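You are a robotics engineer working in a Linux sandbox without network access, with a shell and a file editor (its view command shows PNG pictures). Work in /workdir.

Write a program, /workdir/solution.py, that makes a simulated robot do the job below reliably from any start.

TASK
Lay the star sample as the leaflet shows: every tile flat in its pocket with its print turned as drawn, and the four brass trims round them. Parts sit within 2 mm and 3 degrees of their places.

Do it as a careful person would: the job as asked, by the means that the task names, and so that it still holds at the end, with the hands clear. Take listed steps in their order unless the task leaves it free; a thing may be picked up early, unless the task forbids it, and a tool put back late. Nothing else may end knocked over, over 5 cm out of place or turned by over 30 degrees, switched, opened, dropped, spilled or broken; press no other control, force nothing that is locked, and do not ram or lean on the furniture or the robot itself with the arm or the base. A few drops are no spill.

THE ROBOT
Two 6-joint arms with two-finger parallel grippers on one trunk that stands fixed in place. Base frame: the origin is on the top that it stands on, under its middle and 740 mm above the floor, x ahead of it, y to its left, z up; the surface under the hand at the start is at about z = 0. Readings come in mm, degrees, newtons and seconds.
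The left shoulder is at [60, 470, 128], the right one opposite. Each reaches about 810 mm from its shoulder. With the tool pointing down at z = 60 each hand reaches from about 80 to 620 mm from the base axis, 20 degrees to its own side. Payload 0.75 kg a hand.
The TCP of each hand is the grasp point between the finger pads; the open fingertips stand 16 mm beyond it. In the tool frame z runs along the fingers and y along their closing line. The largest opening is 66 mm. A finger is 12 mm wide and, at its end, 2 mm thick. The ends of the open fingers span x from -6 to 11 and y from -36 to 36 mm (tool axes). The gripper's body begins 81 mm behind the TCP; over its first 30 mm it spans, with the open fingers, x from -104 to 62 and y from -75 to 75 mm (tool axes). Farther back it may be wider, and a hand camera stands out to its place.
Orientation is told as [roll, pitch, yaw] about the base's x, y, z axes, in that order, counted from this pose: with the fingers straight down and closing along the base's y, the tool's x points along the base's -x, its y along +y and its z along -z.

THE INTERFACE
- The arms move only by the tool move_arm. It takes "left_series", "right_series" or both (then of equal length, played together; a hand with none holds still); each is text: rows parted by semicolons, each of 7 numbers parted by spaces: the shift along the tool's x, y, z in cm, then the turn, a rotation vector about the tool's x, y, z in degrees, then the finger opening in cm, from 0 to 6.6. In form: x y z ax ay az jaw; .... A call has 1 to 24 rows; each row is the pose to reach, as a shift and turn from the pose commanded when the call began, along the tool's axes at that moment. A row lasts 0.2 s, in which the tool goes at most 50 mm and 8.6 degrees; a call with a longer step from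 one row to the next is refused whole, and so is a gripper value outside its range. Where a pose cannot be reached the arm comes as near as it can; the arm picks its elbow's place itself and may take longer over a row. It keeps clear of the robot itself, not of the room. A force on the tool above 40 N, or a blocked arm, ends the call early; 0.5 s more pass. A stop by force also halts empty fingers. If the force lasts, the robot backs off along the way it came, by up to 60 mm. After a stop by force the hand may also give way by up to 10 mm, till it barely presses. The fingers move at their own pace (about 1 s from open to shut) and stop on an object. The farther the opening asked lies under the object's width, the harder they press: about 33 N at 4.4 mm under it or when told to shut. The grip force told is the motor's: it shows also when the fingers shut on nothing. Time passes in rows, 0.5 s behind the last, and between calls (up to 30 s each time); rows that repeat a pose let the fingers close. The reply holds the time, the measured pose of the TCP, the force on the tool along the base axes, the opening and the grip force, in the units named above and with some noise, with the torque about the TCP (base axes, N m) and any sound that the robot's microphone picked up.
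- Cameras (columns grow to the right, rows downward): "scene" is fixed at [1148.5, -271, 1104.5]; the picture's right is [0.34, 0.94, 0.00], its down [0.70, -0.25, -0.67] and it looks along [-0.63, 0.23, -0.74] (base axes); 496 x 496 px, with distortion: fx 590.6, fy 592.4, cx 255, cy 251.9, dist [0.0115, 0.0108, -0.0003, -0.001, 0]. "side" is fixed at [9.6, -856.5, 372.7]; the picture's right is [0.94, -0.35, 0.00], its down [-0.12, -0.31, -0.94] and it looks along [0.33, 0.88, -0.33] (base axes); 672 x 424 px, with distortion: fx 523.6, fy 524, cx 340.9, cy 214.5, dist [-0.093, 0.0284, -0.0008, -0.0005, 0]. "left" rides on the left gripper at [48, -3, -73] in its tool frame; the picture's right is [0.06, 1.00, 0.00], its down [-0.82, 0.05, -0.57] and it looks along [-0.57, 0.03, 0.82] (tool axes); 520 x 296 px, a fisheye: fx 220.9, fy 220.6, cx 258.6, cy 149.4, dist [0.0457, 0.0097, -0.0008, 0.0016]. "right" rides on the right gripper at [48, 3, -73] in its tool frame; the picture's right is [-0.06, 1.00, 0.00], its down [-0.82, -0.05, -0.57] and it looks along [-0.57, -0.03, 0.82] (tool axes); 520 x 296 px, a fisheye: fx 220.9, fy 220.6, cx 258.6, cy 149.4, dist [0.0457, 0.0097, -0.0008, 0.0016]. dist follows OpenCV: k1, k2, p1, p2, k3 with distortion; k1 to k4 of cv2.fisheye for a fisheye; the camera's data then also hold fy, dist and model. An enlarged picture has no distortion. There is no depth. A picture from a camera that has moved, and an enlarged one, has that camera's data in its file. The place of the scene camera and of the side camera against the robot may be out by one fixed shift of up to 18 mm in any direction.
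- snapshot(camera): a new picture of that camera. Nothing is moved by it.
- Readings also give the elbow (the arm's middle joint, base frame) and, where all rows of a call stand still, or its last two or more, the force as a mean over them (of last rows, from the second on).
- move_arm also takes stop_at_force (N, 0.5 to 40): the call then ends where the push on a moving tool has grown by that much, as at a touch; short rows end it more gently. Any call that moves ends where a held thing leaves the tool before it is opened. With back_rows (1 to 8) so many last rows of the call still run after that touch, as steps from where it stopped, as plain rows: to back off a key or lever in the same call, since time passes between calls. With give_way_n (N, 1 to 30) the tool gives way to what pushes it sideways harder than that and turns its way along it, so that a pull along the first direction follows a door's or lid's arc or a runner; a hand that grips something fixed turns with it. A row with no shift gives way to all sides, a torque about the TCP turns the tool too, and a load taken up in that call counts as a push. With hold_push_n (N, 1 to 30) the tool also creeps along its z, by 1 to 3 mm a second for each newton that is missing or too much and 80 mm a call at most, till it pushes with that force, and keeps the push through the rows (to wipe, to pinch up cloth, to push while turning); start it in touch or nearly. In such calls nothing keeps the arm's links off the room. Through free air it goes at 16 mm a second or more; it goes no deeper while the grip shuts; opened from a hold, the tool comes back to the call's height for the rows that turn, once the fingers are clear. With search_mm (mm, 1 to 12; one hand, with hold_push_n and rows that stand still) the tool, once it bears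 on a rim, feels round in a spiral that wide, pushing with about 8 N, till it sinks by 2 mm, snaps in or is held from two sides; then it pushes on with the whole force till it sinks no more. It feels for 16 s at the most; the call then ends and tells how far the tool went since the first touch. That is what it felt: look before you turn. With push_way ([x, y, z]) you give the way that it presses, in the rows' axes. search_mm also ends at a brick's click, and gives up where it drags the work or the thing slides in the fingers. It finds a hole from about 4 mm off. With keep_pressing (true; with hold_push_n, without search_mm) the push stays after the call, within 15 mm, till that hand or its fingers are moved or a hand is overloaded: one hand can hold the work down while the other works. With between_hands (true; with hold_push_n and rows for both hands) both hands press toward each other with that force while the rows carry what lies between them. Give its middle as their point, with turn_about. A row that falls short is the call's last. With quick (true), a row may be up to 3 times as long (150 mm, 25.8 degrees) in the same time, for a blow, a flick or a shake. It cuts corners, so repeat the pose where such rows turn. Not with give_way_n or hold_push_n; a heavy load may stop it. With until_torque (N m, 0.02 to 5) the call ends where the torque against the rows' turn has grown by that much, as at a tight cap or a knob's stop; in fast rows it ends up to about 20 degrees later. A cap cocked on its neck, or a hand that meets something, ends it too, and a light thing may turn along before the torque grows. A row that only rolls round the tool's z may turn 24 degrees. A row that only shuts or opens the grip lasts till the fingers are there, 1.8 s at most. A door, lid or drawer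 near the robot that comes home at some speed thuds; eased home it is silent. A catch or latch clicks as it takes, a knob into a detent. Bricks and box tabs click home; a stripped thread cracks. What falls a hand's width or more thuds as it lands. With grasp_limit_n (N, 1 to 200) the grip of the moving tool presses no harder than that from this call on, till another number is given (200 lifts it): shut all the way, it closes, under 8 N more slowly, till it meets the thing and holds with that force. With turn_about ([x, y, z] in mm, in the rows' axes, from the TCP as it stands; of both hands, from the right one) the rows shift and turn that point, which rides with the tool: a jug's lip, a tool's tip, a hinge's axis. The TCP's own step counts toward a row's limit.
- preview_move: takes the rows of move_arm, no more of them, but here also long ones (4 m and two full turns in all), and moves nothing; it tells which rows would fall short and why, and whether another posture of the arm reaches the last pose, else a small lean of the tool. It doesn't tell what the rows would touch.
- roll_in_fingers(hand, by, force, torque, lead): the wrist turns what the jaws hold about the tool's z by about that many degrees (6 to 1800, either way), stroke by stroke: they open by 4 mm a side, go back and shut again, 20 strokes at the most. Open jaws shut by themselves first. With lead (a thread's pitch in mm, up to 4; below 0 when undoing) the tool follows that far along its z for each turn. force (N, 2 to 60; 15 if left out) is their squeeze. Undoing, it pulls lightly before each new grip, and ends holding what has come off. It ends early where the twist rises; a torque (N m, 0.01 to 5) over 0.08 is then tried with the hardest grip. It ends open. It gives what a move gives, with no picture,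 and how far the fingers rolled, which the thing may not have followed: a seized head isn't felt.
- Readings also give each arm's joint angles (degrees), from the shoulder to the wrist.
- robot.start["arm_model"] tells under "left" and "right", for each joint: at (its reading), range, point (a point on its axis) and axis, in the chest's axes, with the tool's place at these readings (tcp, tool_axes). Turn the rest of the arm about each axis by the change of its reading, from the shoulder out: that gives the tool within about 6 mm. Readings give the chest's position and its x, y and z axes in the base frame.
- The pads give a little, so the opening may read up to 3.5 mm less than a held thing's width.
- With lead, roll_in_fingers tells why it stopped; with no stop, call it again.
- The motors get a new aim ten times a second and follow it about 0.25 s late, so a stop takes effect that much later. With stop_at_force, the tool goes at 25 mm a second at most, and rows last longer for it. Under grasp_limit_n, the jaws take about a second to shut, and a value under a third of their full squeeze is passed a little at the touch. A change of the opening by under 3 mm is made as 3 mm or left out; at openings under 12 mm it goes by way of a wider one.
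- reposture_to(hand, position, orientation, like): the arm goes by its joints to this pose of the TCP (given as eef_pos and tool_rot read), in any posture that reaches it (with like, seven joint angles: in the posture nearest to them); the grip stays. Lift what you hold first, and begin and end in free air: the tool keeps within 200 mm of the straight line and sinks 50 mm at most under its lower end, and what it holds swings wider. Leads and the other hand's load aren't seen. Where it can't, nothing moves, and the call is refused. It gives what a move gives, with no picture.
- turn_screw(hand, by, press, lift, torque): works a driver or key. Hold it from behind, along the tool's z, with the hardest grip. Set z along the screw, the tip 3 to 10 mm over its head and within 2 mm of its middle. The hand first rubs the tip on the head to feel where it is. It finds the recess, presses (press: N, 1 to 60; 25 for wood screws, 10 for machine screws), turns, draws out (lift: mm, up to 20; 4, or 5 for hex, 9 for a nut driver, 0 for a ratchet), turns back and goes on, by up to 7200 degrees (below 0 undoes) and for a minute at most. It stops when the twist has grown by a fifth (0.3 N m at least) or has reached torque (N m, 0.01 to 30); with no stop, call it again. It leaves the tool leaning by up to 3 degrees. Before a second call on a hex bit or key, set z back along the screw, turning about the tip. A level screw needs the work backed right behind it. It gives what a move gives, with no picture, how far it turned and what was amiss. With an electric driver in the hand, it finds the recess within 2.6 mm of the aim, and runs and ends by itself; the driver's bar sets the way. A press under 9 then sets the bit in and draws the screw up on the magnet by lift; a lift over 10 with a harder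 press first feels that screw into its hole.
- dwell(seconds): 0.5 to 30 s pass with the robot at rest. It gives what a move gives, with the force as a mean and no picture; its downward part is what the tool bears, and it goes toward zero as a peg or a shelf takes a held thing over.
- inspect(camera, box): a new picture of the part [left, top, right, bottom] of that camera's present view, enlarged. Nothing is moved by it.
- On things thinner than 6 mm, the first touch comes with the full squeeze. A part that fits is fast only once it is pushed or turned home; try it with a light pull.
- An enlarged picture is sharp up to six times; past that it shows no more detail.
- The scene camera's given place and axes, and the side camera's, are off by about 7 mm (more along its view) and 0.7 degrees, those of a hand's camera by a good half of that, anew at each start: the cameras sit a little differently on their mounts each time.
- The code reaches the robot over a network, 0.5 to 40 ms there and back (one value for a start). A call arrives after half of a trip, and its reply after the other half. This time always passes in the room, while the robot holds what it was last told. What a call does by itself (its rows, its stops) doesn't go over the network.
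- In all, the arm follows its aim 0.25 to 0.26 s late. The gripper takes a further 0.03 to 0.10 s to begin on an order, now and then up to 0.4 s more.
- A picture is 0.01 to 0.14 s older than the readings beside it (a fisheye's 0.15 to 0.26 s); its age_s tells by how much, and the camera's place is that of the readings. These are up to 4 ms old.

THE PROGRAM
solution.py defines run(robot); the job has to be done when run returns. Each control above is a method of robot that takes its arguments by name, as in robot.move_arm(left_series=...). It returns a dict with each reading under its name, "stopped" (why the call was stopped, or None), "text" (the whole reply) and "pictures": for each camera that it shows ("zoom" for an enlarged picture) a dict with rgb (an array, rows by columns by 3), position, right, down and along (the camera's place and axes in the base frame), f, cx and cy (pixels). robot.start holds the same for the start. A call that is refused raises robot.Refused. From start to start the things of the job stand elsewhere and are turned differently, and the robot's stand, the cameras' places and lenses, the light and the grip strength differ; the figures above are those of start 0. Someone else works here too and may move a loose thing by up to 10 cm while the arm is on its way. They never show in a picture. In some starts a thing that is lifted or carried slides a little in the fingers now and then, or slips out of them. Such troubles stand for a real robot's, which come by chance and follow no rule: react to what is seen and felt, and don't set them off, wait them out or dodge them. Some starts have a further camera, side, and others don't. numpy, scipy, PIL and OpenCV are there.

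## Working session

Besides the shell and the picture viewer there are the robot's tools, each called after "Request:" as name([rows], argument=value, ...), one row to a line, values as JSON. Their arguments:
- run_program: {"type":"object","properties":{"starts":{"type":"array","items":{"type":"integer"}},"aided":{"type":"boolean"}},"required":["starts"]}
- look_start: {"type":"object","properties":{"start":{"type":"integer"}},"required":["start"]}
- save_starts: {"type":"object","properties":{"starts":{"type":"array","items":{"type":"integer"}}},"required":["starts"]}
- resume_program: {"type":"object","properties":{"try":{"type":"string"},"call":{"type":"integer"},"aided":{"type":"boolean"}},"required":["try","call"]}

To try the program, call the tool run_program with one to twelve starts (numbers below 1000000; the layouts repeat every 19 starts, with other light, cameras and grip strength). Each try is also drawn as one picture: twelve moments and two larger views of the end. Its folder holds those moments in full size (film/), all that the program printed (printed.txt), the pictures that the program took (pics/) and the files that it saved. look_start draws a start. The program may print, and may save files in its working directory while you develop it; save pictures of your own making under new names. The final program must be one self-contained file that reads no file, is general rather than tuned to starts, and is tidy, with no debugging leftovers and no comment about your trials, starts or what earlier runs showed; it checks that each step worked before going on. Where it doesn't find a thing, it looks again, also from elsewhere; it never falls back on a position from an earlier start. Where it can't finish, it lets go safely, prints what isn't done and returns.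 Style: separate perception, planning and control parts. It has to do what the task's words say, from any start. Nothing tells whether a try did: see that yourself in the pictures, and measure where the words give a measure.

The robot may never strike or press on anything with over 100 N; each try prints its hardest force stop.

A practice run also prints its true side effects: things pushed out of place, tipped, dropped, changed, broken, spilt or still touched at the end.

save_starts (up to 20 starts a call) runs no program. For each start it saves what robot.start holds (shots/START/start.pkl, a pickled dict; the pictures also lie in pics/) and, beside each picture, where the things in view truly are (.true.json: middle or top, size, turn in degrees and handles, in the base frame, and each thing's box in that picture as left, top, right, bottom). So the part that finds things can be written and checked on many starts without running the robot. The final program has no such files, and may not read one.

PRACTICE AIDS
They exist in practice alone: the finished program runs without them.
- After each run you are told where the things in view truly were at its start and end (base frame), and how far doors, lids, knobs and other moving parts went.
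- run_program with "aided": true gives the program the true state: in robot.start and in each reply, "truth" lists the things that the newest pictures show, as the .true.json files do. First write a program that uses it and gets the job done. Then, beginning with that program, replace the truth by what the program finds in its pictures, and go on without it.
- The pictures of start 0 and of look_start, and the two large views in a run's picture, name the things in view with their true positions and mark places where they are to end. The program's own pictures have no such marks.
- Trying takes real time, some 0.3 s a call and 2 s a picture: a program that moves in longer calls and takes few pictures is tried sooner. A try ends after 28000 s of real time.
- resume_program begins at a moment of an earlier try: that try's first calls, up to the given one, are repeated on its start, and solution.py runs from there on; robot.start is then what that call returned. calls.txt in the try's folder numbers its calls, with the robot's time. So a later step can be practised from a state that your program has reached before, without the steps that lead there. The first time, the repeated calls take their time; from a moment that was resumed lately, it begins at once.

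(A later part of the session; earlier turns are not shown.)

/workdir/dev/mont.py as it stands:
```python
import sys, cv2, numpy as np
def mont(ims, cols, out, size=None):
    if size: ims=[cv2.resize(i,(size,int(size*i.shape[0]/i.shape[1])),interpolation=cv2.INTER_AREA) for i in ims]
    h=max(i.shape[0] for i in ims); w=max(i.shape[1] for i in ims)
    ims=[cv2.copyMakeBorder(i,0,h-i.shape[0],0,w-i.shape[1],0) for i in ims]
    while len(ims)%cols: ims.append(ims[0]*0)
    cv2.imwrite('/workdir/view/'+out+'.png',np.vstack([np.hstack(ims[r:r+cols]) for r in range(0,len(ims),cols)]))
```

```bash
cd /workdir && cat src/d_find.py src/e_kin.py
```

```text
# ======================================================================================================
# Perception: finding things in a picture
# ======================================================================================================

class Plan:
    """A picture redrawn as the plan of one level: rows run along the base's x, columns along its y."""

    def __init__(self, view, level, middle, half, step, others=()):
        self.step = step
        ticks = np.arange(-half, half + step / 2, step)
        self.points = np.stack(np.meshgrid(middle[0] + ticks, middle[1] + ticks, [level], indexing="ij"), -1)[:, :, 0]
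        self.rgb = view.sample(view.project(self.points))
        self.seen = view.shows(self.points, view.cover(others), level + 2.5)

    def stencil(self, half, yaw):
        """The coordinates, in axes turned by yaw, of the cells of a square patch."""
        ticks = np.arange(-int(half / self.step), int(half / self.step) + 1) * self.step
        x, y = np.meshgrid(ticks, ticks, indexing="ij")
        c, s = np.cos(np.radians(yaw)), np.sin(np.radians(yaw))
        return c * x + s * y, c * y - s * x

    def summed(self, values, kernel):
        return cv2.filter2D((values * self.seen).astype(np.float32), -1, kernel.astype(np.float32),
                            borderType=cv2.BORDER_CONSTANT)

    def peaks(self, score, least, apart):
        """The cells where score is at least least and the highest within apart, the best first."""
        size = 2 * int(apart / self.step) + 1
        cells = np.argwhere((score >= least) & (score == cv2.dilate(score, np.ones((size, size), np.uint8))))
        return sorted(map(tuple, cells), key=lambda cell: -score[cell])


def grid_guess(view, middle=(300.0, 0.0)):
    """The rough pose of the grid's green rim in a picture from high above, or None."""
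    plan = Plan(view, RIM_TOP, middle, 300.0, 3.0)
    green = (plan.rgb[..., 1] - plan.rgb[..., ::2].max(2)) / (plan.rgb.mean(2) + 12) > 0.1
    yaws, scores = np.arange(-44.0, 45.0, 2.0), []
    for yaw in yaws:
        x, y = plan.stencil(200.0, yaw)
        ring = np.exp(-0.5 * ((np.maximum(abs(x), abs(y)) - (RIM_INNER + RIM_OUTER) / 2) / 9.0) ** 2)
        scores.append(plan.summed(green, ring / ring.sum()))
    turn, row, column = np.unravel_index(np.argmax(scores), np.shape(scores))
    if scores[turn][row, column] < 0.12:
        return None
    return pose((*plan.points[row, column, :2], 0.0), (0, 0, yaws[turn]))


def locate_grid(view, places, parts):
    """The pose of the grid, with these parts at these places in it, or None; the view's tool is fitted to it."""
    guess = grid_guess(view)
    if guess is None:
        return None
    believed, grid = view.tool, Thing("grid", guess)
    others = [Thing(part.kind, guess @ place) for part, place in zip(parts, places)]
    fit(view, [grid], (20, 14, 10, 6), tool=stiffness(30, 5), others=others, paints=["rim"])
    if fit(view, [grid], (5, 3, 2), tool=stiffness(30, 5), others=others)[grid].share() < 0.5:
        return None
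    place = believed @ inverse(view.tool) @ guess
    place = pose((*place[:2, 3], 0), (0, 0, yaw_of(place)))
    view.tool = place @ inverse(guess) @ view.tool
    return place


def fit_fingers(views):
    """How the camera's mount has to be corrected for the fingers to show where they do, or None."""
    view = copy.copy(views[-1])
    view.tool, view.riders, view.rgb = np.eye(4), [], np.mean([each.rgb for each in views], 0)
    fingers = Thing("fingers", np.eye(4), finger_shape(view.opening))
    found = fit(view, [fingers], (30, 20, 10, 5, 3), free={fingers: (np.eye(4), stiffness(5.0, 0.3))})
    return inverse(fingers.pose) if found[fingers].share() > 0.8 else None


def colour_votes(rgb):
    """For navy, light (white or pale blue) and yellow: per cell, +1 where it has that colour and -1 where not."""
    blue, green = -yellowness(rgb), np.log((rgb[..., 1] + 6) / (rgb[..., 0] + 6))
    navy = np.clip((blue - 0.14) / 0.04, -1, 1)
    light = np.minimum(-navy, np.clip(np.minimum(blue + 0.1, 0.16 - green) / 0.03, -1, 1))
    return navy, light, np.clip((-0.45 - blue) / 0.1, -1, 1)


def tile_guesses(plan):
    """Rough tiles, wherever the plan shows a tile's print."""
    navy, light, yellow = colour_votes(plan.rgb)
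    labels, scores = [], []
    for yaw in np.arange(0.0, 360.0, 7.5):
        x, y = plan.stencil(36.0, yaw)
        face = np.maximum(abs(x), abs(y)) < 23.5
        bright, dark = face & (x + y > 2), face & (x + y < -2)
        dark_score = plan.summed(navy, dark / dark.sum())
        for kind, votes in (("point", light), ("centre", yellow)):
            bright_score = plan.summed(votes, bright / bright.sum())
            labels.append((kind, yaw))
            scores.append(np.minimum(bright_score, dark_score) / 2 + (bright_score + dark_score) / 4)
        if yaw < 90:
            reach = np.maximum(abs(x), abs(y)) + 2.6 * np.minimum(abs(x), abs(y))
            star, ground = reach < 16, face & (reach > 25)
            star_score, ground_score = plan.summed(navy, star / star.sum()), plan.summed(light, ground / ground.sum())
            labels.append(("corner", yaw))
            scores.append(np.minimum(star_score + 0.2, ground_score) / 2 + (star_score + ground_score) / 4)
    best, guesses = np.argmax(scores, 0), []
    for cell in plan.peaks(np.max(scores, 0), 0.55, 24.0):
        kind, yaw = labels[best[cell]]
        tile = Thing(kind, pose(plan.points[cell] - (0, 0, TILE_HEIGHT), (0, 0, yaw)))
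        if all(np.linalg.norm(tile.position - other.position) > 35 for other in guesses):
            guesses.append(tile)
    return guesses


def refine_loose(view, thing, others, reaches, shift=8.0, tilt=4.0):
    """Fit a thing that lies about where it is believed to; returns its Edges."""
    spring = stiffness(shift, (tilt, tilt, 8.0))
    if thing.kind == "trim":
        spring = stiffness(shift, (0.3, tilt, 8.0), thing.pose[:3, :3])
    return fit(view, [thing], reaches, free={thing: (thing.pose.copy(), spring)}, others=others)[thing]


def pixels_per_mm(view, point):
    return view.focus / max(view.in_camera(np.asarray(point, float))[2], 40.0)


def find_tiles(view, middle, half, known=()):
    """The tiles that a picture shows round middle, apart from the known things."""
    plan = Plan(view, BOARD_TOP + TILE_HEIGHT, middle, half, 2.0)
    plan.seen &= view.shows(plan.points, view.cover(known, margin=0), 1.0)
    tiles = []
    for tile in tile_guesses(plan):
        scale = pixels_per_mm(view, tile.position)
        edges = refine_loose(view, tile, known, [max(2.5, scale * reach) for reach in (5, 4, 2.5, 1.5, 1)], shift=12.0)
        if edges.share() > 0.6 and edges.expected > 0.6 * len(tile.shape.point):
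            tiles.append(tile)
    return tiles


def trim_guess(plan, votes):
    """The rough pose of the longest yellow bar in the plan, or None."""
    yaws, scores = np.arange(-90.0, 90.0, 2.0), []
    for yaw in yaws:
        x, y = plan.stencil(TRIM_LENGTH / 2, yaw)
        bar = (abs(x) < TRIM_LENGTH / 2) * np.exp(-0.5 * (y / 4.0) ** 2)
        scores.append(plan.summed(votes, bar / bar.sum()))
    turn, row, column = np.unravel_index(np.argmax(scores), np.shape(scores))
    if scores[turn][row, column] < 0.4:
        return None
    return pose((*plan.points[row, column, :2], BOARD_TOP), (0, 0, yaws[turn]))


def end_count(edges):
    """How many points of a trim's mitred ends were found in place, and at how many of its two ends."""
    shape = edges.thing.shape
    index = edges.index[np.abs(edges.errors()[0]) < 1.2]
    ends = shape.point[index[np.abs(shape.along[index, 0]) < 0.9], 0]
    return len(ends), int((ends > 0).sum() > 2) + int((ends < 0).sum() > 2)


def find_trims(view, middle, half, known=()):
    """The trims that a picture shows round middle, apart from the known things."""
    plan = Plan(view, BOARD_TOP + TRIM_HEIGHT / 2, middle, half, 2.5)
    yellow, trims, spent = colour_votes(plan.rgb)[2], [], list(known)
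    for _ in range(4):
        free = view.shows(plan.points, view.cover(spent, margin=1), 1.0)
        guess = trim_guess(plan, np.where(free, yellow, np.minimum(yellow, 0)))
        if guess is None:
            break
        scale, fits = pixels_per_mm(view, guess[:3, 3]), []
        for flip in (0, 180):
            trim = Thing("trim", guess @ pose(turn=(0, 0, flip)))
            fits.append(refine_loose(view, trim, known, [max(2.5, scale * reach) for reach in (12, 8, 6, 4, 2.5, 1.5)],
                                     shift=12.0))
        edges = max(fits, key=lambda each: end_count(each)[0] + 0.1 * each.count())
        edges.thing.info = [(end_count(each), each.count()) for each in fits]
        good = edges.share() > 0.5 and end_count(edges)[1] > 0
        spent.append(edges.thing if good else Thing("trim", guess))
        trims += [edges.thing] * good
    return trims


# ======================================================================================================
# Planning: the arms' kinematics
# ======================================================================================================

class Chain:
    """Where an arm's six joints put its tool, and back."""

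    JOINTS = [0, 1, 3, 4, 5, 6]

    def __init__(self, start, side):
        model, chest = start["arm_model"][side], np.array(start["chest position"], float)
        self.rest, self.range, axes, points = (np.array(model[key], float)[self.JOINTS]
                                               for key in ("at", "range", "axis", "point"))
        self.axes, self.points = unit(axes), points + chest
        self.tool = frame(model["tcp"] + chest, np.array(model["tool_axes"]).T)

    def forward(self, joints):
        """The tool's pose, and its twist for a degree of each joint."""
        link, axes, points = np.eye(4), [], []
        for axis, point, angle in zip(self.axes, self.points, joints - self.rest):
            axes.append(link[:3, :3] @ axis)
            points.append(carry(link, point))
            turn = pose(turn=axis * angle)
            turn[:3, 3] = point - turn[:3, :3] @ point
            link = link @ turn
        tool = link @ self.tool
        return tool, np.vstack([np.radians(np.cross(axes, tool[:3, 3] - np.array(points))).T, np.transpose(axes)])

    def place(self, joints):
        return self.forward(joints)[0]

    def solve(self, target, joints):
        """The joint angles near these that reach target, or None."""
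        joints = np.array(joints, float)
        for _ in range(40):
            tool, slope = self.forward(joints)
            miss = twist_between(tool, target)
            if np.abs(miss).max() < 1e-3:
                return joints
            step = np.linalg.solve(slope.T @ slope + 1e-4 * np.eye(6), slope.T @ miss)
            joints += step * min(1.0, 20 / np.abs(step).max())
        return None

    def reach(self, target, offsets):
        """The joint readings, with the elbow up and within their ranges, that reach target, or None."""
        joints = np.array([0.0, 20.0, 80.0, 0.0, 80.0, 0.0])
        now, aim = self.place(joints)[:2, 3] - self.points[0, :2], target[:2, 3] - self.points[0, :2]
        joints[0] = wrapped(np.degrees(np.arctan2(*aim[::-1]) - np.arctan2(*now[::-1]))) * np.sign(self.axes[0, 2])
        tool, slope = self.forward(joints)
        joints[5] = wrapped(yaw_of(target) - yaw_of(tool)) * np.sign(slope[5, 5])
        joints = self.solve(target, joints)
        if joints is None:
            return None
        joints = wrapped(joints - offsets)
        return joints if ((joints > self.range[:, 0]) & (joints < self.range[:, 1])).all() else None

    def line(self, start, end, pace):
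        """The joint angles along a straight way that begins and ends gently, at most pace mm apart."""
        a, b = self.place(start), self.place(end)
        turn = max(np.abs(end - start)[[0, 5]].sum(), np.linalg.norm(twist_between(a, b)[3:]))
        count = int(max(np.linalg.norm(b[:3, 3] - a[:3, 3]) / pace, turn / 7.0)) + 1
        speeds = np.r_[0.5, np.ones(count - 1), 0.4, 0.1] if count > 1 else np.ones(1)
        path = []
        for share in np.cumsum(speeds) / speeds.sum():
            between = start + share * (end - start)
            tool = self.place(between)
            tool[:3, 3] = a[:3, 3] + share * (b[:3, 3] - a[:3, 3])
            joints = self.solve(tool, between)
            path.append(between if joints is None else joints)
        return path


def joint_offsets(sightings, grid):
    """The grid's pose and each arm's joint offsets that best explain the sightings.

    A sighting is an arm, its joint readings and its tool's pose against the grid as its camera saw it.
    """
    arms = list(dict.fromkeys(arm for arm, _, _ in sightings))

    def unpack(values):
        return pose((*values[:2], 0), (0, 0, values[2])), dict(zip(arms, values[3:].reshape(-1, 6)))

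    def errors(values):
        place, offsets = unpack(values)
        misses = [twist_between(arm.chain.place(joints + offsets[arm]), place @ tool) / (1, 1, 1, 0.25, 0.25, 0.25)
                  for arm, joints, tool in sightings]
        return np.concatenate([*misses, values[3:] / 2.0])

    start = np.r_[grid[:2, 3], yaw_of(grid), np.zeros(6 * len(arms))]
    return unpack(least_squares(errors, start, loss="soft_l1", f_scale=2.0).x)
```

```bash
cd /workdir && cat src/f_plan.py src/g_arm.py
```

```text
# ======================================================================================================
# Planning: what goes where, with which hand and which grasp
# ======================================================================================================

TILE_TOP = FLOOR + TILE_HEIGHT
TRIM_RADIUS = 113.5
TRAVEL_HEIGHT = 60.0
HAND_BODY = np.array(list(itertools.product((-104, 62), (-75, 75), (-81, -111))), float)
CAMERA_PLACE = np.array([48.0, 0.0, -73.0])


class Slot:
    """The place of one part in the grid's axes, the leaflet's step that fills it, and what lies there."""

    def __init__(self, step, kind, place):
        self.step, self.kind, self.pose, self.part = step, kind, place, None

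    def __str__(self):
        return f"the {self.kind} {'' if self.kind == 'trim' else 'tile '}of step {self.step} at " \
               f"({self.pose[0, 3]:.0f}, {self.pose[1, 3]:.0f}) mm from the grid's middle"

    def places(self):
        """The poses in which a part is right here: a corner tile's star looks the same four ways round."""
        return [self.pose @ pose(turn=(0, 0, yaw)) for yaw in ((0, 90, 180, 270) if self.kind == "corner" else (0,))]


def leaflet():
    """The leaflet's steps 2 to 6; the star is one quarter, repeated four times round the middle."""
    near, far = PITCH / 2, 3 * PITCH / 2
    quarter = [("centre", near, near, 180), ("point", far, near, -90), ("point", near, far, 90),
               ("corner", far, far, 0), ("trim", 0, TRIM_RADIUS, 0)]
    slots = []
    for turn, (kind, x, y, yaw) in itertools.product((0, 90, 180, 270), quarter):
        place = pose(turn=(0, 0, turn)) @ pose((x, y, FLOOR), (0, 0, yaw))
        point_step = 3 if abs(place[0, 3]) > abs(place[1, 3]) else 4
        slots.append(Slot({"centre": 2, "point": point_step, "corner": 5, "trim": 6}[kind], kind, place))
    return sorted(slots, key=lambda slot: slot.step)


def fingertip_height(tool, opening=0.0):
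    """The height of the lowest corner of the fingers' ends."""
    return carry(tool, [FINGERTIP + (x, y * opening / 2, 0) for x in (-5, 5) for y in (-1, 1)])[:, 2].min()


def at_height(tool, height):
    return raised(tool, height - fingertip_height(tool))


def crown(part):
    """A level pose in the middle of a part's top, turned as the part is."""
    corners = part.shape.corners
    middle = carry(part.pose, (corners.min(0) + corners.max(0)) / 2)
    height = np.ptp(corners, axis=0)[np.abs(part.pose[2, :3]).argmax()]
    return pose(middle + (0, 0, height / 2), (0, 0, yaw_of(part.pose)))


def breadth(part):
    """How wide a part is between the fingers."""
    return TILE_SIDE if part.kind != "trim" else TRIM_WIDTH if tilt_of(part.pose) < 45 else TRIM_HEIGHT


class Grasp:
    """A way to take a part: the hand's turn and lean against it, and how far the open fingers stand off."""

    def __init__(self, part, yaw, lean, gap=7.0):
        self.part, self.yaw, self.lean, self.gap = part, yaw, lean, gap
        self.depth = 8.0 if part.kind == "trim" else 5.5

    @property
    def opening(self):
        return breadth(self.part) + 2 * self.gap

    @property
    def tool(self):
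        tool = tool_pose((0, 0, 0), self.yaw, self.lean) @ pose(-FINGERTIP)
        return crown(self.part) @ at_height(tool, -self.depth)

    def room(self, obstacles):
        """The least distance from the obstacles at which the fingers come down and close."""
        spots = [(x * (5 + 0.3 * up), y * (2 + 0.45 * up), -up) for x in (-1, 0, 1) for y in (0, 1) for up in (0, 7, 16)]
        points = carry(self.tool, np.vstack([finger_points(self.opening, sign, spots) for sign in (1, -1)]))
        return min([thing.distance(points) for thing in obstacles if thing is not self.part], default=np.inf)

    def make_room(self, obstacles):
        """Open the fingers less where neighbours are close; returns what that costs."""
        for self.gap in (7.0, 5.0, 3.5, 2.5):
            room = self.room(obstacles)
            if room > self.gap / 2:
                break
        return np.inf if room < 0.5 else 20 / min(room, self.gap / 2) ** 2


def strain(arm, tool):
    """What it costs to work at a pose: a stretched elbow, a wound-up wrist, a flat view, a hand near the leaflet."""
    joints = arm.chain.reach(at_height(tool, TRAVEL_HEIGHT + 5), arm.offsets)
    if joints is None or joints[2] < 30 or abs(joints[5]) > 167:
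        return np.inf
    sight, body = unit(tool[:3, :3] @ (FINGERTIP - CAMERA_PLACE)), carry(tool, HAND_BODY)
    excess = [(65 - joints[2]) / 8, (abs(joints[5]) - 120) / 40, (np.degrees(np.arccos(-sight[2])) - 28) / 8,
              ((body[:, 0] - body[:, 2] / 2).max() - 470) / 15]
    return (np.maximum(excess, 0) ** 2).sum()


def viewpoints(arm, place):
    """Two easy poses from which the camera looks at a place from sides other than the present one."""
    def others(now):
        tools = [at_height(tool_pose(place[:3, 3], yaw_of(place) + yaw, lean) @ pose(-FINGERTIP), TRAVEL_HEIGHT)
                 for yaw in (0, 90, 180, 270) for lean in (0, 15, -15, 30, -30)]
        tools = [tool for tool in tools if all(tool[:2, 1] @ each[:2, 1] < 0.5 for each in now)]
        return min(tools, key=lambda tool: strain(arm, tool) + tilt_of(tool) / 15)
    first = others([arm.tool])
    return first, others([arm.tool, first])


def stretch(arm, *places):
    """A quick measure of how hard it is for an arm to reach these places."""
    return sum((np.linalg.norm(place[:2, 3] - arm.chain.points[0, :2]) / 560) ** 12 for place in places)


def pairings(arms, parts, slots, grid):
    """The parts and slots of one kind as (stretch, part, slot), matched so that all stay within easy reach."""
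    costs = np.array([[min(stretch(arm, part.pose, grid @ slot.pose) for arm in arms) for slot in slots]
                      for part in parts]).reshape(len(parts), len(slots))
    late = np.array([slot.step > slots[0].step for slot in slots])
    return [(costs[i, j], parts[i], slots[j]) for i, j in zip(*linear_sum_assignment(costs + 1e3 * late))]


def best_grasp(arms, part, places, obstacles):
    """The easiest (arm, grasp, index of a place) to bring a part to one of these poses, or None."""
    choices = []
    yaws = (0, 180) if part.kind == "trim" else (0, 90, 180, 270)
    for yaw, lean in itertools.product(yaws, (0, 10, -10, 18, -18, 26, -26, 33, -33)):
        grasp = Grasp(part, yaw, lean)
        cost, hold = grasp.make_room(obstacles) + (lean / 12) ** 2, inverse(crown(part)) @ grasp.tool
        for arm in arms:
            if stretch(arm, part.pose) < 25 and cost < min([choice[0] for choice in choices], default=np.inf):
                taking = cost + strain(arm, grasp.tool)
                choices += [(taking + strain(arm, crown(Thing(part.kind, place)) @ hold), arm, grasp, k)
                            for k, place in enumerate(places) if taking < np.inf]
    cost, *choice = min(choices, key=lambda choice: choice[0], default=[np.inf])
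    return choice if cost < np.inf else None


# ======================================================================================================
# Control: one soft arm and its camera
# ======================================================================================================

WIDE, CLOSE = (112, 0, 408, 296), (150, 0, 370, 220)


class Mishap(Exception):
    """A step did not go as planned: the hand met something, lost its load, or a thing was not where expected."""


class GridLost(Mishap):
    """The grid does not show where it was."""


class Arm:
    """Brings the fingers to poses in the room, allowing for the joints' offsets, sag and friction.

    A joint only follows once its command is some way ahead. The middle (sag) and the half width (slack) of
    that dead band are learned from every move, and the commands lead the joints by them.
    """

    def __init__(self, robot, side):
        self.robot, self.side, self.outward = robot, side, 1 if side == "left" else -1
        self.chain = Chain(robot.start, side)
        self.offsets, self.drift = np.zeros(6), np.zeros(6)
        self.sag, self.slack = np.array([0, -0.7, -0.3, 0, 0, 0]), np.array([0.25, 0.7, 0.55, 0.2, 0.25, 0.25])
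        self.mounts, self.mount_error, self.white = {}, np.eye(4), np.ones(3)
        self.opening, self.held, self.hold = FULL_OPENING, None, None
        self.read(robot.start)
        self.command = self.reading

    def read(self, reply):
        def value(name):
            return np.array(reply[f"{self.side}_{name}"], float)
        axes = Rotation.from_euler("xyz", value("tool_rot"), degrees=True).as_matrix() @ TOOL_DOWN
        self.reading, self.all_joints = frame(value("eef_pos"), axes), value("joint angles")
        joints = self.chain.solve(self.reading, self.all_joints[Chain.JOINTS])
        self.joints = self.all_joints[Chain.JOINTS] if joints is None else joints
        self.width, self.force = float(value("grip_width")), value("contact_force")

    @property
    def tool(self):
        """Where the tool is believed to be in truth."""
        return twisted(self.chain.place(self.joints + self.offsets), self.drift)

    def locate(self, tool):
        """Take it that the tool is now at this pose."""
        self.drift = twist_between(self.chain.place(self.joints + self.offsets), tool)

    def joints_for(self, tool):
        joints = self.chain.reach(twisted(tool, -self.drift), self.offsets)
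        if joints is None:
            raise Mishap("a pose is out of reach")
        return joints

    def look(self, box=WIDE):
        picture = self.robot.inspect(camera=self.side, box=list(box))["pictures"]["zoom"]
        if box not in self.mounts:
            axes = np.transpose([picture["right"], picture["down"], picture["along"]])
            self.mounts[box] = inverse(self.reading) @ frame(picture["position"], axes)
            self.mounts[box][:3, 3] = next(iter(self.mounts.values()))[:3, 3]
        return View(picture, self.mount_error @ self.mounts[box], self.tool, self.width, self.white)

    def send(self, poses, **options):
        """Command these poses, one row each."""
        for first in range(0, len(poses), 24):
            part, back = poses[first:first + 24], inverse(self.command)
            twists = [twist_between(np.eye(4), back @ each) for each in part]
            rows = "; ".join(" ".join(f"{v:.4f}" for v in (*t[:3] / 10, *t[3:], self.opening / 10)) for t in twists)
            reply = self.robot.move_arm(**{f"{self.side}_series": rows}, **options)
            self.read(reply)
            self.command = part[-1]
            if reply["stopped"]:
                self.command = self.chain.place(self.joints + self.sag)
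                raise Mishap(reply["stopped"])

    def move(self, *tools, pace=30.0, **options):
        """Move the tool through these poses on straight lines."""
        path, way, rows = [self.joints], np.zeros(6), []
        for tool in tools:
            path += self.chain.line(path[-1], self.joints_for(tool), pace)
        for before, after in zip(path, path[1:]):
            way = np.where(np.abs(after - before) > 0.01, np.sign(after - before), way)
            rows += [self.chain.place(joints + self.sag + 0.3 * way * self.slack)
                     for joints in ([after] if rows else [before, after])]
        self.send([*rows, rows[-1], self.chain.place(path[-1] + self.sag)], **options)
        self.sag += 0.5 * np.clip(path[-1] - self.joints, -1, 1) * (np.abs(path[-1] - path[0]) > 1)

    def miss(self, tool, point):
        """The twist that a point of the tool still has to make."""
        return twist_between(self.tool @ pose(point), tool @ pose(point))

    def nudge(self, tool, tolerance, point):
        """One small step toward a pose; the two stiff joints at the shoulder stay still if the rest will do."""
        miss = self.miss(tool, point)
        now, slope = self.chain.forward(self.joints + self.offsets)
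        slope[:3] += np.radians(np.cross(slope[3:].T, now[:3, :3] @ point)).T
        step = np.r_[0, 0, np.linalg.lstsq(slope[:, 2:] / tolerance[:, None], miss / tolerance, rcond=None)[0]]
        if (np.abs(miss - slope @ step) > 0.8 * tolerance).any():
            return self.move(raised(tool, np.clip(-miss[2], 0.0, 3.0)), pace=10.0)
        way, goal = np.clip(step / 0.25, -1, 1), self.joints + step
        shares = [0.3, 0.6, 0.8, 0.95, 1, 1] if np.abs(step).max() > 1 else [1, 1]
        self.send([self.chain.place(self.joints + share * step + self.sag + way * self.slack) for share in shares])
        short = np.clip(goal - self.joints, -0.6, 0.6) * np.abs(way)
        self.sag, self.slack = self.sag + 0.25 * short, np.clip(self.slack + 0.2 * short * way, 0.05, 1.2)

    def grip(self, opening, **options):
        self.opening = opening
        self.send([self.command], **options)

    def reseat(self, tool):
        """Go to a pose in free air by the joints, which also tells again exactly what is commanded."""
        goal = self.joints_for(tool) + self.sag
        self.command = self.chain.place(goal)
        like = self.all_joints.copy()
        like[Chain.JOINTS] = goal
        angles = Rotation.from_matrix(self.command[:3, :3] @ TOOL_DOWN).as_euler("xyz", degrees=True)
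        self.read(self.robot.reposture_to(hand=self.side, position=self.command[:3, 3].tolist(),
                                          orientation=angles.tolist(), like=like.tolist()))
```

```bash
cd /workdir && cat src/h_bench.py src/i_job.py
```

```text
# ======================================================================================================
# Control: looking round and keeping track of what lies where
# ======================================================================================================

class Bench:
    """The two arms and all that is known of the grid, the loose parts and the laid ones."""

    def __init__(self, robot):
        self.arms = [Arm(robot, "left"), Arm(robot, "right")]
        self.grid, self.loose, self.slots = Thing("grid", pose((300, 0, 0))), [], leaflet()
        self.busy = None

    @property
    def laid(self):
        return [slot.part for slot in self.slots if slot.part]

    def parking(self, arm):
        return tool_pose((230, arm.outward * 400, 230))

    def use(self, arm):
        """Let this arm (or none) have the bench: the other one goes up and to its own side."""
        if self.busy not in (arm, None):
            self.rise(self.busy, 130)
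            self.busy.move(self.parking(self.busy), pace=45)
        self.busy = arm

    def rise(self, arm, height):
        """Bring the fingertips straight up to at least this height, drawing in as far as the reach demands."""
        if fingertip_height(arm.tool) < height - 8:
            tool, shoulder = at_height(arm.tool, height), arm.chain.points[0]
            for _ in range(20):
                joints = arm.chain.reach(twisted(tool, -arm.drift), arm.offsets)
                if joints is not None and joints[2] > 25:
                    break
                tool[:2, 3] += 5 * unit(shoulder[:2] - tool[:2, 3])
            arm.move(tool, pace=20)

    def travel(self, arm, goal):
        """Go to a pose above the work; large turns are made well back from the leaflet."""
        self.use(arm)
        self.rise(arm, TRAVEL_HEIGHT)
        start, arm.drift = arm.tool, np.zeros(6)
        way = []
        if abs(arm.joints_for(goal) - arm.joints)[5] > 50 or arm.held and arm.held.kind == "trim":
            way = [pose((min(0, 370 - tool[0, 3]), 0, 0)) @ tool for tool in (start, goal) if tool[0, 3] > 380]
        arm.move(*way, goal, pace=30 if arm.held else 45)

    def view_from(self, arm, tool):
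        self.use(arm)
        self.rise(arm, TRAVEL_HEIGHT)
        arm.opening = FULL_OPENING
        self.travel(arm, tool)
        return arm.look()

    def calibrate(self):
        """Find the grid, and learn from several views of it each camera's mount and each arm's joint offsets."""
        for arm in self.arms:
            arm.reseat(tool_pose((*arm.tool[:2, 3], 260)))
        for arm in self.arms:
            arm.move(self.parking(arm), pace=45)
        for _ in range(4):
            try:
                sightings = [sighting for arm in self.arms for sighting in self.study_grid(arm)]
                self.grid.pose, offsets = joint_offsets(sightings, self.grid.pose)
                for arm in self.arms:
                    arm.offsets, arm.drift = offsets[arm], np.zeros(6)
                dbg('grid', self.grid.position, yaw_of(self.grid.pose), [a.offsets for a in self.arms], 'worst', np.abs([twist_between(a.chain.place(q + a.offsets), self.grid.pose @ T) for a, q, T in sightings]).max(0))
                first = self.arms[0]
                return self.sight_grid(first, self.view_from(first, tool_pose(self.grid.position + (-80, 80, 110))))
            except Mishap as mishap:
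                dbg('survey', mishap)
                self.recover()
        raise Mishap("the grid could not be made out")

    def study_grid(self, arm):
        """Sightings of the grid from four sides; the fingers, seen in all, tell how the camera is mounted."""
        views, joints = [self.find_grid(arm)], [arm.joints]
        floor = carry(self.grid.pose, [slot.pose[:3, 3] for slot in self.slots])
        colour = np.median(views[0].colours(floor, views[0].cover([]), 0.0), 0) * arm.white
        arm.white = colour / colour.mean()
        for x, y, yaw in ((-90, 70, 0), (-10, 40, 90), (40, 80, -120)):
            arm.move(tool_pose(self.grid.position + (x, arm.outward * y, 110), arm.outward * yaw), pace=45)
            views.append(arm.look())
            joints.append(arm.joints)
        correction = fit_fingers(views)
        if correction is None:
            raise Mishap("the fingers could not be made out")
        arm.mount_error = correction @ arm.mount_error
        views[0].tool = views[0].tool @ inverse(correction)
        for k, view in enumerate(views):
            view.mount = correction @ view.mount
            if k:
                drift = twist_between(arm.chain.place(joints[k - 1]), views[k - 1].tool)
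                view.tool = twisted(arm.chain.place(joints[k]), drift)
                self.sight_grid(arm, view, loose=3.0)
        return [(arm, angles, inverse(self.grid.pose) @ view.tool) for angles, view in zip(joints, views)]

    def find_grid(self, arm):
        """Find the grid afresh from high above; what is laid in it goes with it. Returns the view."""
        for x, y, yaw in ((230, 30, 0), (160, 90, 0), (280, 110, -40), (200, -20, 30)):
            view = self.view_from(arm, tool_pose((x, arm.outward * y, 230), arm.outward * yaw))
            place = locate_grid(view, [inverse(self.grid.pose) @ part.pose for part in self.laid], self.laid)
            if place is not None:
                for part in self.laid:
                    part.pose = place @ inverse(self.grid.pose) @ part.pose
                self.grid.pose = place
                arm.locate(view.tool)
                return view
        raise Mishap("the grid is not in sight")

    def sight_grid(self, arm, view, loose=1.0, others=()):
        """Tell from a view where the tool is against the grid; loose scales how far off it may be."""
        believed, landmarks = view.tool, [self.grid, *self.laid]
        scale = loose * pixels_per_mm(view, carry(believed, FINGERTIP) * (1, 1, 0) + (0, 0, FLOOR))
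        found = fit(view, landmarks, narrowing(max(5 * scale, 5)), stiffness(3 * loose, 0.7 * loose), others=others)
        share = sum(edges.count(2.0) for edges in found.values()) / max(sum(edges.expected for edges in found.values()), 60)
        jump = twist_between(believed @ pose(FINGERTIP), view.tool @ pose(FINGERTIP))
        view.note = 'grid %.2f %s' % (share, jump[[0, 1, 2, 5]])
        if share < 0.5 or np.linalg.norm(jump[:3]) > 9 * loose or np.linalg.norm(jump[3:]) > 2 * loose:
            dbg(view.note)
            raise GridLost("the grid is not where it was")
        arm.locate(view.tool)

    def scan(self, view, middle, half):
        """Note the loose tiles that a view shows round middle."""
        for tile in find_tiles(view, middle, half, self.laid):
            self.loose = [part for part in self.loose
                          if part.kind == "trim" or np.linalg.norm(part.position - tile.position) > 35] + [tile]

    def missing(self, kind):
        wanted = sum(slot.kind == kind and not slot.part for slot in self.slots)
        return wanted - sum(part.kind == kind for part in self.loose)

    def search(self, kinds):
        """Look over the bench, the likeliest places first, till enough parts of these kinds are known."""
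        for x, y in ((220, 245), (220, 380), (140, 160), (320, 300), (140, 330), (300, 130), (260, 520), (200, 10)):
            for arm in sorted(self.arms, key=lambda arm: arm is not self.busy):
                if all(self.missing(kind) <= 0 for kind in kinds):
                    return
                spot = np.array([x, self.grid.position[1] + arm.outward * y, 250])
                self.scan(self.view_from(arm, tool_pose(spot)), spot + (110, 0, 0), 240)

    def recover(self):
        """After a mishap: get the busy hand up into free air and make sure of what it is commanded."""
        arm = self.busy
        try:
            self.rise(arm, TRAVEL_HEIGHT + 10)
        except Mishap as mishap:
            dbg('rise', mishap)
        arm.reseat(at_height(arm.tool, max(fingertip_height(arm.tool), TRAVEL_HEIGHT + 30)))


# ======================================================================================================
# Control: taking parts and laying them
# ======================================================================================================

RELEASE_HEIGHT = TILE_TOP + 1.8


class Layer:
    """Takes one part after another to its slot, steering by the hand's camera."""

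    def __init__(self, bench):
        self.bench = bench

    def servo(self, arm, sight, aim, tolerance, tries=14):
        """Look and nudge in turn till the fingertips are at aim(); the tolerance widens as the tries go by."""
        tolerance = np.array(tolerance, float)
        for count in range(tries):
            sight()
            miss = arm.miss(aim(), FINGERTIP)
            dbg('      miss', miss, self.note)
            if (np.abs(miss) <= tolerance * (1 + count / tries)).all():
                return
            arm.nudge(aim(), tolerance, FINGERTIP)
        raise Mishap("the hand does not settle")

    def sight_part(self, arm, part, box, reach):
        """Correct a loose part's pose from a new picture; reach is how many mm it may be off."""
        view, before = arm.look(box), part.pose
        others = [thing for thing in self.bench.loose + self.bench.laid if thing is not part]
        edges = refine_loose(view, part, others, narrowing(reach * pixels_per_mm(view, part.position)), reach, tilt=1.0)
        self.note = 'part %.2f %s z %.1f tilt %.1f' % (edges.share(), twist_between(before, part.pose)[[0, 1, 2, 5]], part.position[2], tilt_of(part.pose))
        if edges.share() < 0.55 or np.linalg.norm(part.position - before[:3, 3]) > 2.5 * reach:
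            dbg(self.note)
            self.bench.loose.remove(part)
            raise Mishap(f"a {part.kind} part is not where it was")
        return view

    def take(self, arm, grasp):
        bench, part = self.bench, grasp.part
        bench.use(arm)
        bench.rise(arm, TRAVEL_HEIGHT)
        arm.opening = FULL_OPENING
        bench.travel(arm, at_height(grasp.tool, TRAVEL_HEIGHT + 5))
        view = self.sight_part(arm, part, WIDE, 7.0)
        dbg('   above', self.note)
        if grasp.make_room(bench.loose + bench.laid) == np.inf:
            raise Mishap("there is no room for the fingers")
        arm.opening, slack = grasp.opening, min(grasp.gap / 3, 2.0)
        arm.move(raised(grasp.tool, grasp.depth + 6), pace=15)
        for height, tolerance in ((grasp.depth + 4, (3, 3, 4, 3, 3, 3)), (0, (1.5, 1.5, 0.6, 1.6, 1.6, 1.5))):
            tolerance = np.array(tolerance, float)
            tolerance[:2] = np.minimum(tolerance[:2], grasp.gap / 2.5)
            if not height:
                arm.nudge(grasp.tool, tolerance, FINGERTIP)
            self.servo(arm, lambda: self.sight_part(arm, part, CLOSE, 3.0), lambda: raised(grasp.tool, height), tolerance)
        arm.grip(max(breadth(part) - 10, 0))
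        bench.loose.remove(part)
        arm.held, arm.hold = part, inverse(arm.tool) @ part.pose
        arm.hold[1, 3] -= carry(inverse(arm.tool), crown(part)[:3, 3])[1]
        dbg('   gripped', arm.width)
        self.check_grip(arm)
        arm.move(raised(arm.tool, 4), at_height(arm.tool, TRAVEL_HEIGHT), pace=12)
        self.sight_held(arm, arm.look(CLOSE), steady=0.0)
        dbg('   lifted', self.note)

    def check_grip(self, arm):
        if abs(arm.width - breadth(arm.held) + 1) > 2.5:
            raise Mishap("the part is not in the fingers")

    def sight_held(self, arm, view, steady=1.5):
        """Measure how the part sits in the fingers, and let it hide what is behind it in this view.

        What is known of that is kept unless the part shows more than steady pixels away from it.
        """
        self.check_grip(arm)
        part, before = arm.held, view.tool @ arm.hold
        for reach, give in ((8, 1.0), (30, 5.0)):
            part.pose, spring = before, stiffness((3 * give, 0.7, 3 * give), (0.4, give, 0.7), view.tool[:3, :3])
            edges = fit(view, [part], narrowing(reach), free={part: (before, spring)})[part]
            if edges.share() > 0.6:
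                break
        else:
            dbg('held', edges.share())
            raise Mishap("the part cannot be made out in the fingers")
        change = twist_between(arm.hold, inverse(view.tool) @ part.pose)
        moved = np.linalg.norm(view.project(part.corners) - view.project(carry(before, part.shape.corners)), axis=1)
        if np.median(moved) > steady:
            arm.hold = inverse(view.tool) @ part.pose
        self.note = 'held %.2f %s %.1fpx depth %.1f' % (edges.share(), change[[0, 1, 2, 4]], np.median(moved), crown(part)[2, 3] - fingertip_height(view.tool))
        view.riders.append(carry(arm.hold, part.shape.corners))

    def sight_both(self, arm, loose):
        view = arm.look(CLOSE)
        self.sight_held(arm, view)
        self.bench.sight_grid(arm, view, loose)
        self.note += ' ' + view.note

    def put(self, arm, place):
        """Let the held part go just over a place in the grid, with the fingertips clear of the laid tiles."""
        bench, part = self.bench, arm.held

        def aim(height=0.0):
            tool = raised(bench.grid.pose @ place @ inverse(arm.hold), 0.5)
            return raised(tool, max(0.0, RELEASE_HEIGHT - fingertip_height(tool)) + height)
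        bench.travel(arm, at_height(aim(), TRAVEL_HEIGHT))
        self.sight_both(arm, 1.5)
        dbg('   over', self.note)
        arm.move(aim(11), pace=12)
        self.servo(arm, lambda: self.sight_both(arm, 0.6), lambda: aim(10), (1.5, 1.5, 3, 1, 1, 1.2))
        tolerance = np.array((0.55, 0.55, 1.0, 1.5, 1.5, 0.6))
        arm.nudge(aim(1), tolerance, FINGERTIP)
        self.servo(arm, lambda: self.sight_both(arm, 0.5), aim, tolerance)
        arm.grip(breadth(part) + 10)
        arm.held, part.pose = None, bench.grid.pose @ place
        bench.rise(arm, TRAVEL_HEIGHT)

    def seated(self, arm, part, place):
        """Whether a part that was let go lies flat in its place; in doubt it is looked at from other sides too."""
        bench, place = self.bench, self.bench.grid.pose @ place
        spring = stiffness(3.0, 5.0)
        for count in range(3):
            if count == 1:
                further = viewpoints(arm, place)
            if count:
                bench.travel(arm, further[count - 1])
            view = arm.look(CLOSE)
            bench.sight_grid(arm, view, others=[part])
            edges = fit(view, [part], narrowing(12), free={part: (part.pose, spring)}, others=bench.laid)[part]
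            spring, off = edges.certainty, twist_between(place, part.pose)
            dbg('   seated %.2f' % edges.share(), off, view.note)
            if edges.share() > 0.6 and (np.abs(off) < np.array((1.1, 1.1, 1.0, 1.6, 1.6, 1.6)) * (1 + 0.2 * count)).all():
                part.pose = place
                fit(view, [part], narrowing(5), free={part: (place, stiffness((0.2, 0.2, 0.01), (0.01, 0.01, 0.3)))}, others=bench.laid)
                return True
        return False

    def lay_one(self, step):
        bench = self.bench
        kind = next(slot.kind for slot in bench.slots if slot.step == step)
        bench.search([kind])
        pairs = pairings(bench.arms, [part for part in bench.loose if part.kind == kind],
                         [slot for slot in bench.slots if slot.kind == kind and not slot.part], bench.grid.pose)
        pairs.sort(key=lambda pair: stretch(bench.busy or bench.arms[0], pair[1].pose))
        for _, part, slot in (pair for pair in pairs if pair[2].step == step):
            places = [bench.grid.pose @ place for place in slot.places()]
            choice = best_grasp(bench.arms, part, places, bench.loose + bench.laid)
            if choice:
                arm, grasp, k = choice
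                dbg(arm.side, slot, 'from', part.position, 'yaw', grasp.yaw, 'lean', grasp.lean, 'gap', grasp.gap, 'slot yaw %.0f' % wrapped(yaw_of(places[k]) + grasp.yaw))
                self.take(arm, grasp)
                self.put(arm, slot.places()[k])
                if not self.seated(arm, part, slot.places()[k]):
                    dbg('NOT SEATED')
                slot.part = part
                return
        raise Mishap(f"no {kind} part can be taken")


def run(robot):
    bench = Bench(robot)
    layer = Layer(bench)
    bench.calibrate()
    bench.search(["centre", "point", "corner"])
    for step in (2, 3, 4, 5):
        for attempt in range(7):
            if any(slot.step == step and not slot.part for slot in bench.slots):
                try:
                    layer.lay_one(step)
                except Mishap as mishap:
                    dbg('MISHAP', mishap)
                    if bench.busy.held: return
                    bench.recover()
    for arm in bench.arms:
        for y in (330, 400):
            bench.view_from(arm, tool_pose((345, bench.grid.position[1] + arm.outward * y + 10, 150), 90)); dbg('trimview', arm.side)
    bench.use(None)
```

```bash
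cd /workdir && cat dev/b.sh dev/ed.py dev/wrap.py dev/show.py dev/ms.py; ls dev runs | head -100; ls shots
```

```text
#!/bin/sh
cd /workdir/dev; cat ../src/[a-z]_*.py "$@" wrap.py > ../solution.py; python3 -m py_compile ../solution.py
def sub(f,a,b,n=1):
    import glob
    f=glob.glob('/workdir/src/'+f+'*')[0] if '/' not in f else f
    s=open(f).read(); assert a in s,(f,a); open(f,'w').write(s.replace(a,b) if n==0 else s.replace(a,b,n))
def cut(f,a,b,new):
    """replace from the start of a up to (not including) b"""
    import glob
    f=glob.glob('/workdir/src/'+f+'*')[0] if '/' not in f else f
    s=open(f).read(); i=s.index(a); j=s.index(b,i+1) if b else len(s); open(f,'w').write(s[:i]+new+s[j:])

# ---------------- development wrapper ----------------
import pickle, time, traceback
np.set_printoptions(precision=2, suppress=True, linewidth=200)
class Rec:
    def __init__(s, robot):
        s.robot = robot; s.log = [('start', {}, s.strip(robot.start), None)]; s.start = robot.start; s.Refused = robot.Refused; s.tag = None; s.npic = 0; s.fits = []; s.t = 0
    def strip(s, r):
        d = dict(r); d['pictures'] = {c: {k: v for k, v in p.items() if k != 'rgb'} for c, p in r.get('pictures', {}).items()}
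        d.pop('text', None)
        return d
    def __getattr__(s, name):
        def f(**kw):
            r = getattr(s.robot, name)(**kw)
            if name == 'inspect': s.npic += 1
            s.t = r.get('t', s.t)
            s.log.append((name, kw, s.strip(r), s.tag)); return r
        return f
    def save(s): pickle.dump(s.log, open('log.pkl', 'wb')); pickle.dump(s.fits, open('fits.pkl', 'wb'))
REC = None
def dbg(*a): print('[%d p%d t%.0f]' % (len(REC.log) - 1, REC.npic - 1, REC.t), *a)
_look = Arm.look
def look(self, *a, **k):
    v = _look(self, *a, **k); v.number = REC.npic - 1; v.side = self.side; v.white = self.white; return v
Arm.look = look
_fit = fit
def fit(view, things, *a, **k):
    before = view.tool.copy(); f = _fit(view, things, *a, **k)
    REC.fits.append(dict(n=getattr(view, 'number', -1), side=getattr(view, 'side', None), white=getattr(view, 'white', None), before=before, tool=view.tool.copy(), mount=view.mount, opening=view.opening, things=[(t.kind, t.pose.copy(), f[t].count(), f[t].expected) for t in things]))
    return f
_run = globals().get('experiment') or run
def run(robot):
    global REC
    REC = Rec(robot); t0 = time.process_time()
    try: _run(REC)
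    except Exception: print(traceback.format_exc())
    finally: print('cpu %.0f s, sim %.0f s, calls %d, pictures %d' % (time.process_time() - t0, REC.t, len(REC.log), REC.npic)); REC.save()
_look2 = Arm.look
def look2(self, *a, **k):
    v = _look2(self, *a, **k); REC.fits.append(dict(n=v.number, side=v.side, white=v.white, before=v.tool, tool=v.tool, mount=v.mount, opening=v.opening, things=[], hold=self.hold if self.held else None)); return v
Arm.look = look2
from lib import *
def views(run):
    run=run if os.path.isdir(run) else glob.glob('/workdir/runs/'+run)[0]
    log=pickle.load(open(run+'/log.pkl','rb')); fs=sorted(glob.glob(run+'/pics/*_zoom.png'),key=lambda f:int(os.path.basename(f).split('_')[0])); F=pickle.load(open(run+'/fits.pkl','rb'))
    ps=[r['pictures']['zoom'] for n,k,r,t in log if n=='inspect']
    def get(n,which=-1,before=False):
        p=dict(ps[n]); p['rgb']=cv2.imread(fs[n])[:,:,::-1]; f=[x for x in F if x['n']==n and not(x['things'] and x['things'][0][0]=='fingers')]
        if not f: return View(p,np.eye(4),np.eye(4),66),[]
        return View(p,f[which]['mount'],f[which]['before' if before else 'tool'],f[which]['opening'],f[which]['white']),[x for x in f if x['things']]
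    return get,len(ps)
def picture(get,n,s=1.0,raw=False):
    v,f=get(n); im=draw(v,{},s)
    for x in ([] if raw else f[-2:] if len(f)<6 else f):
        v.tool=x['tool']
        for kind,P,c,e in x['things']:
            t=Thing(kind,P); sh=t.shape; Q=carry(P,sh.point); sight=(v.camera[:3,3]-Q)@P[:3,:3]; use=((sh.first*sight).sum(1)>0)!=((sh.second*sight).sum(1)>0); use&=v.in_camera(Q)[:,2]>10
            col=dict(centre=(0,0,255),point=(0,255,0),corner=(255,0,255),trim=(255,255,0),grid=(0,255,255)).get(kind)
            for a in v.project(Q[use]):
                if np.abs(a).max()<2000: cv2.circle(im,tuple((((a+.5)*s-.5)*16).astype(int)),10,col,-1,cv2.LINE_AA,4)
    cv2.putText(im,str(n),(5,20),0,0.7,(0,0,255),2); return im
if __name__=='__main__':
    get,N=views(sys.argv[1]); ns=sys.argv[2:]
    mont([picture(get,int(n.strip('r')),raw='r' in n) for n in ns],min(len(ns),3 if len(ns)!=4 else 2),'a')
import sys,re,glob
for f in sorted(sum([glob.glob('/workdir/runs/'+r+'/printed.txt') for r in sys.argv[1:]],[])):
    line=''
    for l in open(f):
        m=re.search(r'miss \[(.*?)\]',l)
        if m: v=[float(x) for x in m.group(1).split()]; line+='(%.1f %.1f %.1f|%.1f) '%(v[0],v[1],v[2],v[5])
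        else:
            if line: print('   ',line); line=''
            if ' of step' in l: print(l.split()[0:2],l.split()[3],l.split()[5],'lean',l.split('lean')[1].split()[0])
    print('   ',line)
dev:
an1.py
an2.py
an3.py
b.sh
base.py
c1.py
c2.py
e1.py
e2.py
e3.py
e4.py
e5.py
e6.py
ed.py
f1.py
fing.py
g1.pkl
g1.py
g1.txt
g2.py
gridfit0.py
j1.py
kin.py
lib.py
lib0.py
m1.py
m2.py
m3.py
mont.py
ms.py
show.py
src_v0
t1.py
t2.py
t3.py
t4.py
t5.py
t6.py
t7.py
t8.py
wrap.py
x1.py
x2.py
x3.py
x4.py

runs:
002_start1
003_start0
004_start0
005_start0
006_start0
007_start0
008_start0
009_start1
009_start13
009_start14
009_start16
009_start17
009_start4
009_start8
009_start9
010_start9
011_start9
012_start9
013_start9
014_start1
015_start9
016_start9
017_start2
018_start2
019_start1
019_start10
019_start13
019_start3
0
1
10
11
12
13
14
15
16
17
18
2
3
4
5
6
7
8
9
```

```bash
cd /workdir && for r in runs/019_*; do echo $r; grep -c . $r/printed.txt; grep -E 'NOT SEATED|MISHAP' $r/printed.txt; done; cat dev/lib.py | head -80
```

```text
runs/019_start1
271
[126 p50 t199] NOT SEATED
[161 p65 t250] NOT SEATED
runs/019_start10
279
[71 p27 t120] NOT SEATED
[177 p72 t253] NOT SEATED
runs/019_start13
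260
[59 p20 t121] MISHAP a centre part is not where it was
[125 p49 t204] NOT SEATED
runs/019_start3
36
[97 p37 t157] MISHAP stopped in row 12 (left hand): the held thing left the tool; the commanded pose is now the measured one
import glob,pickle,sys,os,time
def dbg(*a): print(*a)
for _f in sorted(glob.glob('/workdir/src/[a-z]_*.py')): exec(compile(open(_f).read(),_f,'exec'))
from mont import mont
from scipy.optimize import least_squares
np.set_printoptions(precision=2,suppress=True,linewidth=200)
def load(run):
    run=run if os.path.isdir(run) else glob.glob('/workdir/runs/'+run)[0]
    log=pickle.load(open(run+'/log.pkl','rb')); fs=sorted(glob.glob(run+'/pics/*_zoom.png')); out=[];last=log[0][2];k=0
    for name,kw,r,tag in log:
        if 't' in r: last=r
        if name=='inspect':
            p=dict(r['pictures']['zoom']); p['rgb']=cv2.imread(fs[k])[:,:,::-1]; p['tag']=tag; p['read']=last; p['cam']=kw['camera']; p['file']=fs[k]; p['start']=log[0][2]; k+=1; out.append(p)
    return out
def read_pose(r,side): return frame(r[side+'_eef_pos'],Rotation.from_euler('xyz',r[side+'_tool_rot'],degrees=True).as_matrix()@TOOL_DOWN)
def mkview(p,fix=np.eye(4),white=(1,1,1)):
    T=read_pose(p['read'],p['cam']); C=frame(p['position'],np.array([p['right'],p['down'],p['along']]).T)
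    return View(p,fix@inverse(T)@C,T,p['read'][p['cam']+'_grip_width'],white)
def draw(view,found,s=1.5,gamma=0.7):
    im=cv2.resize((255*np.clip(view.rgb[:,:,::-1]/255,0,1)**gamma).astype(np.uint8),None,fx=s,fy=s,interpolation=cv2.INTER_CUBIC)
    for e in found.values():
        err,_,pts=e.errors(); u=view.project(pts)
        for a,b,r in zip(u,e.pixels,err):
            c=(0,255,0) if abs(r)<0.6 else (0,255,255) if abs(r)<1.2 else (0,0,255)
            cv2.circle(im,tuple((((a+.5)*s-.5)*16).astype(int)),16,c,-1,cv2.LINE_AA,4)
    return im
RUNS=sorted(glob.glob('/workdir/runs/009_*'))
import json
def dataset(tags):
    """yields (K, side, tag, view with predicted tool, truth things)"""
    OUT=pickle.load(open('/workdir/dev/g1.pkl','rb'))
    for run in RUNS:
        K=run.split('start')[1]; tr=json.load(open(f'/workdir/shots/{K}/pics/000_scene.true.json'))['things']; ps=load(run)
        G=pose((*tr[0]['centre'][:2],0),(0,0,wrapped(tr[0]['yaw'],90)))
        for side in ('left','right'):
            os_=[o for o in OUT if o['K']==K and o['side']==side]; ch=Chain(ps[0]['start'],side); fix=os_[0]['fix']
            A=[];b=[]
            for o in os_:
                T,J=ch.forward(o['q']); d=ch.solve(o['T'],o['q'])-o['q']; W=np.diag([1,1,1,3,3,3.]); A.append(W@J); b.append(W@J@d)
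            off=np.linalg.lstsq(np.vstack(A),np.concatenate(b),rcond=None)[0]
            p0=[p for p in ps if p['file']==os_[0]['file']][0]; v=mkview(p0,fix); v.tool=os_[0]['T']
            X=carry(G,[((i-1.5)*53,(j-1.5)*53,14) for i in range(4) for j in range(4)]); X=X[v.shows(X,v.cover([]),30)]
            w=np.median(v.sample(v.project(X)[None])[0],0); lum=w.mean(); w=w/w.mean()
            for p in ps:
                if p['cam']==side and p['tag'] in tags:
                    v=mkview(p,fix,w); q=ch.solve(v.tool,np.array(p['read'][side+'_joint angles'])[Chain.JOINTS]); v.tool=ch.place(q+off); v.white=w; v.lum=lum; v.G=G
                    yield K,side,p['tag'],v,tr
def overlay(v,things,s=1.0):
    im=draw(v,{},s)
    for t in things:
        sh=t.shape; P=carry(t.pose,sh.point); sight=(v.camera[:3,3]-P)@t.pose[:3,:3]; use=((sh.first*sight).sum(1)>0)!=((sh.second*sight).sum(1)>0); use&=v.in_camera(P)[:,2]>10
        c=dict(centre=(0,0,255),point=(0,255,0),corner=(255,0,255),trim=(255,255,0),grid=(0,255,255)).get(t.kind,(255,255,255))
        for a in v.project(P[use]): cv2.circle(im,tuple((((a+.5)*s-.5)*16).astype(int)),10,c,-1,cv2.LINE_AA,4)
    return im
def joint_log(run,side):
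    """per move call: (index, rows of commanded joints, joints before, joints after)"""
    log=pickle.load(open(run+'/log.pkl','rb')); ch=Chain(log[0][2],side); C=read_pose(log[0][2],side); out=[]
    def jq(r): return ch.solve(read_pose(r,side),np.array(r[side+'_joint angles'])[Chain.JOINTS])
    q=jq(log[0][2])
    for i,(name,kw,r,tag) in enumerate(log):
        if name=='reposture_to' and kw['hand']==side: C=frame(kw['position'],Rotation.from_euler('xyz',kw['orientation'],degrees=True).as_matrix()@TOOL_DOWN); q=jq(r)
        if name=='move_arm' and side+'_series' in kw:
            rows=np.array([[float(v) for v in x.split()] for x in kw[side+'_series'].split(';')]); P=[C@pose(x[:3]*10,x[3:6]) for x in rows]; C=P[-1]; q1=jq(r)
            out.append((i,np.array([ch.solve(p,q1) for p in P[-4:]]),q,q1,r)); q=q1
    return out
```

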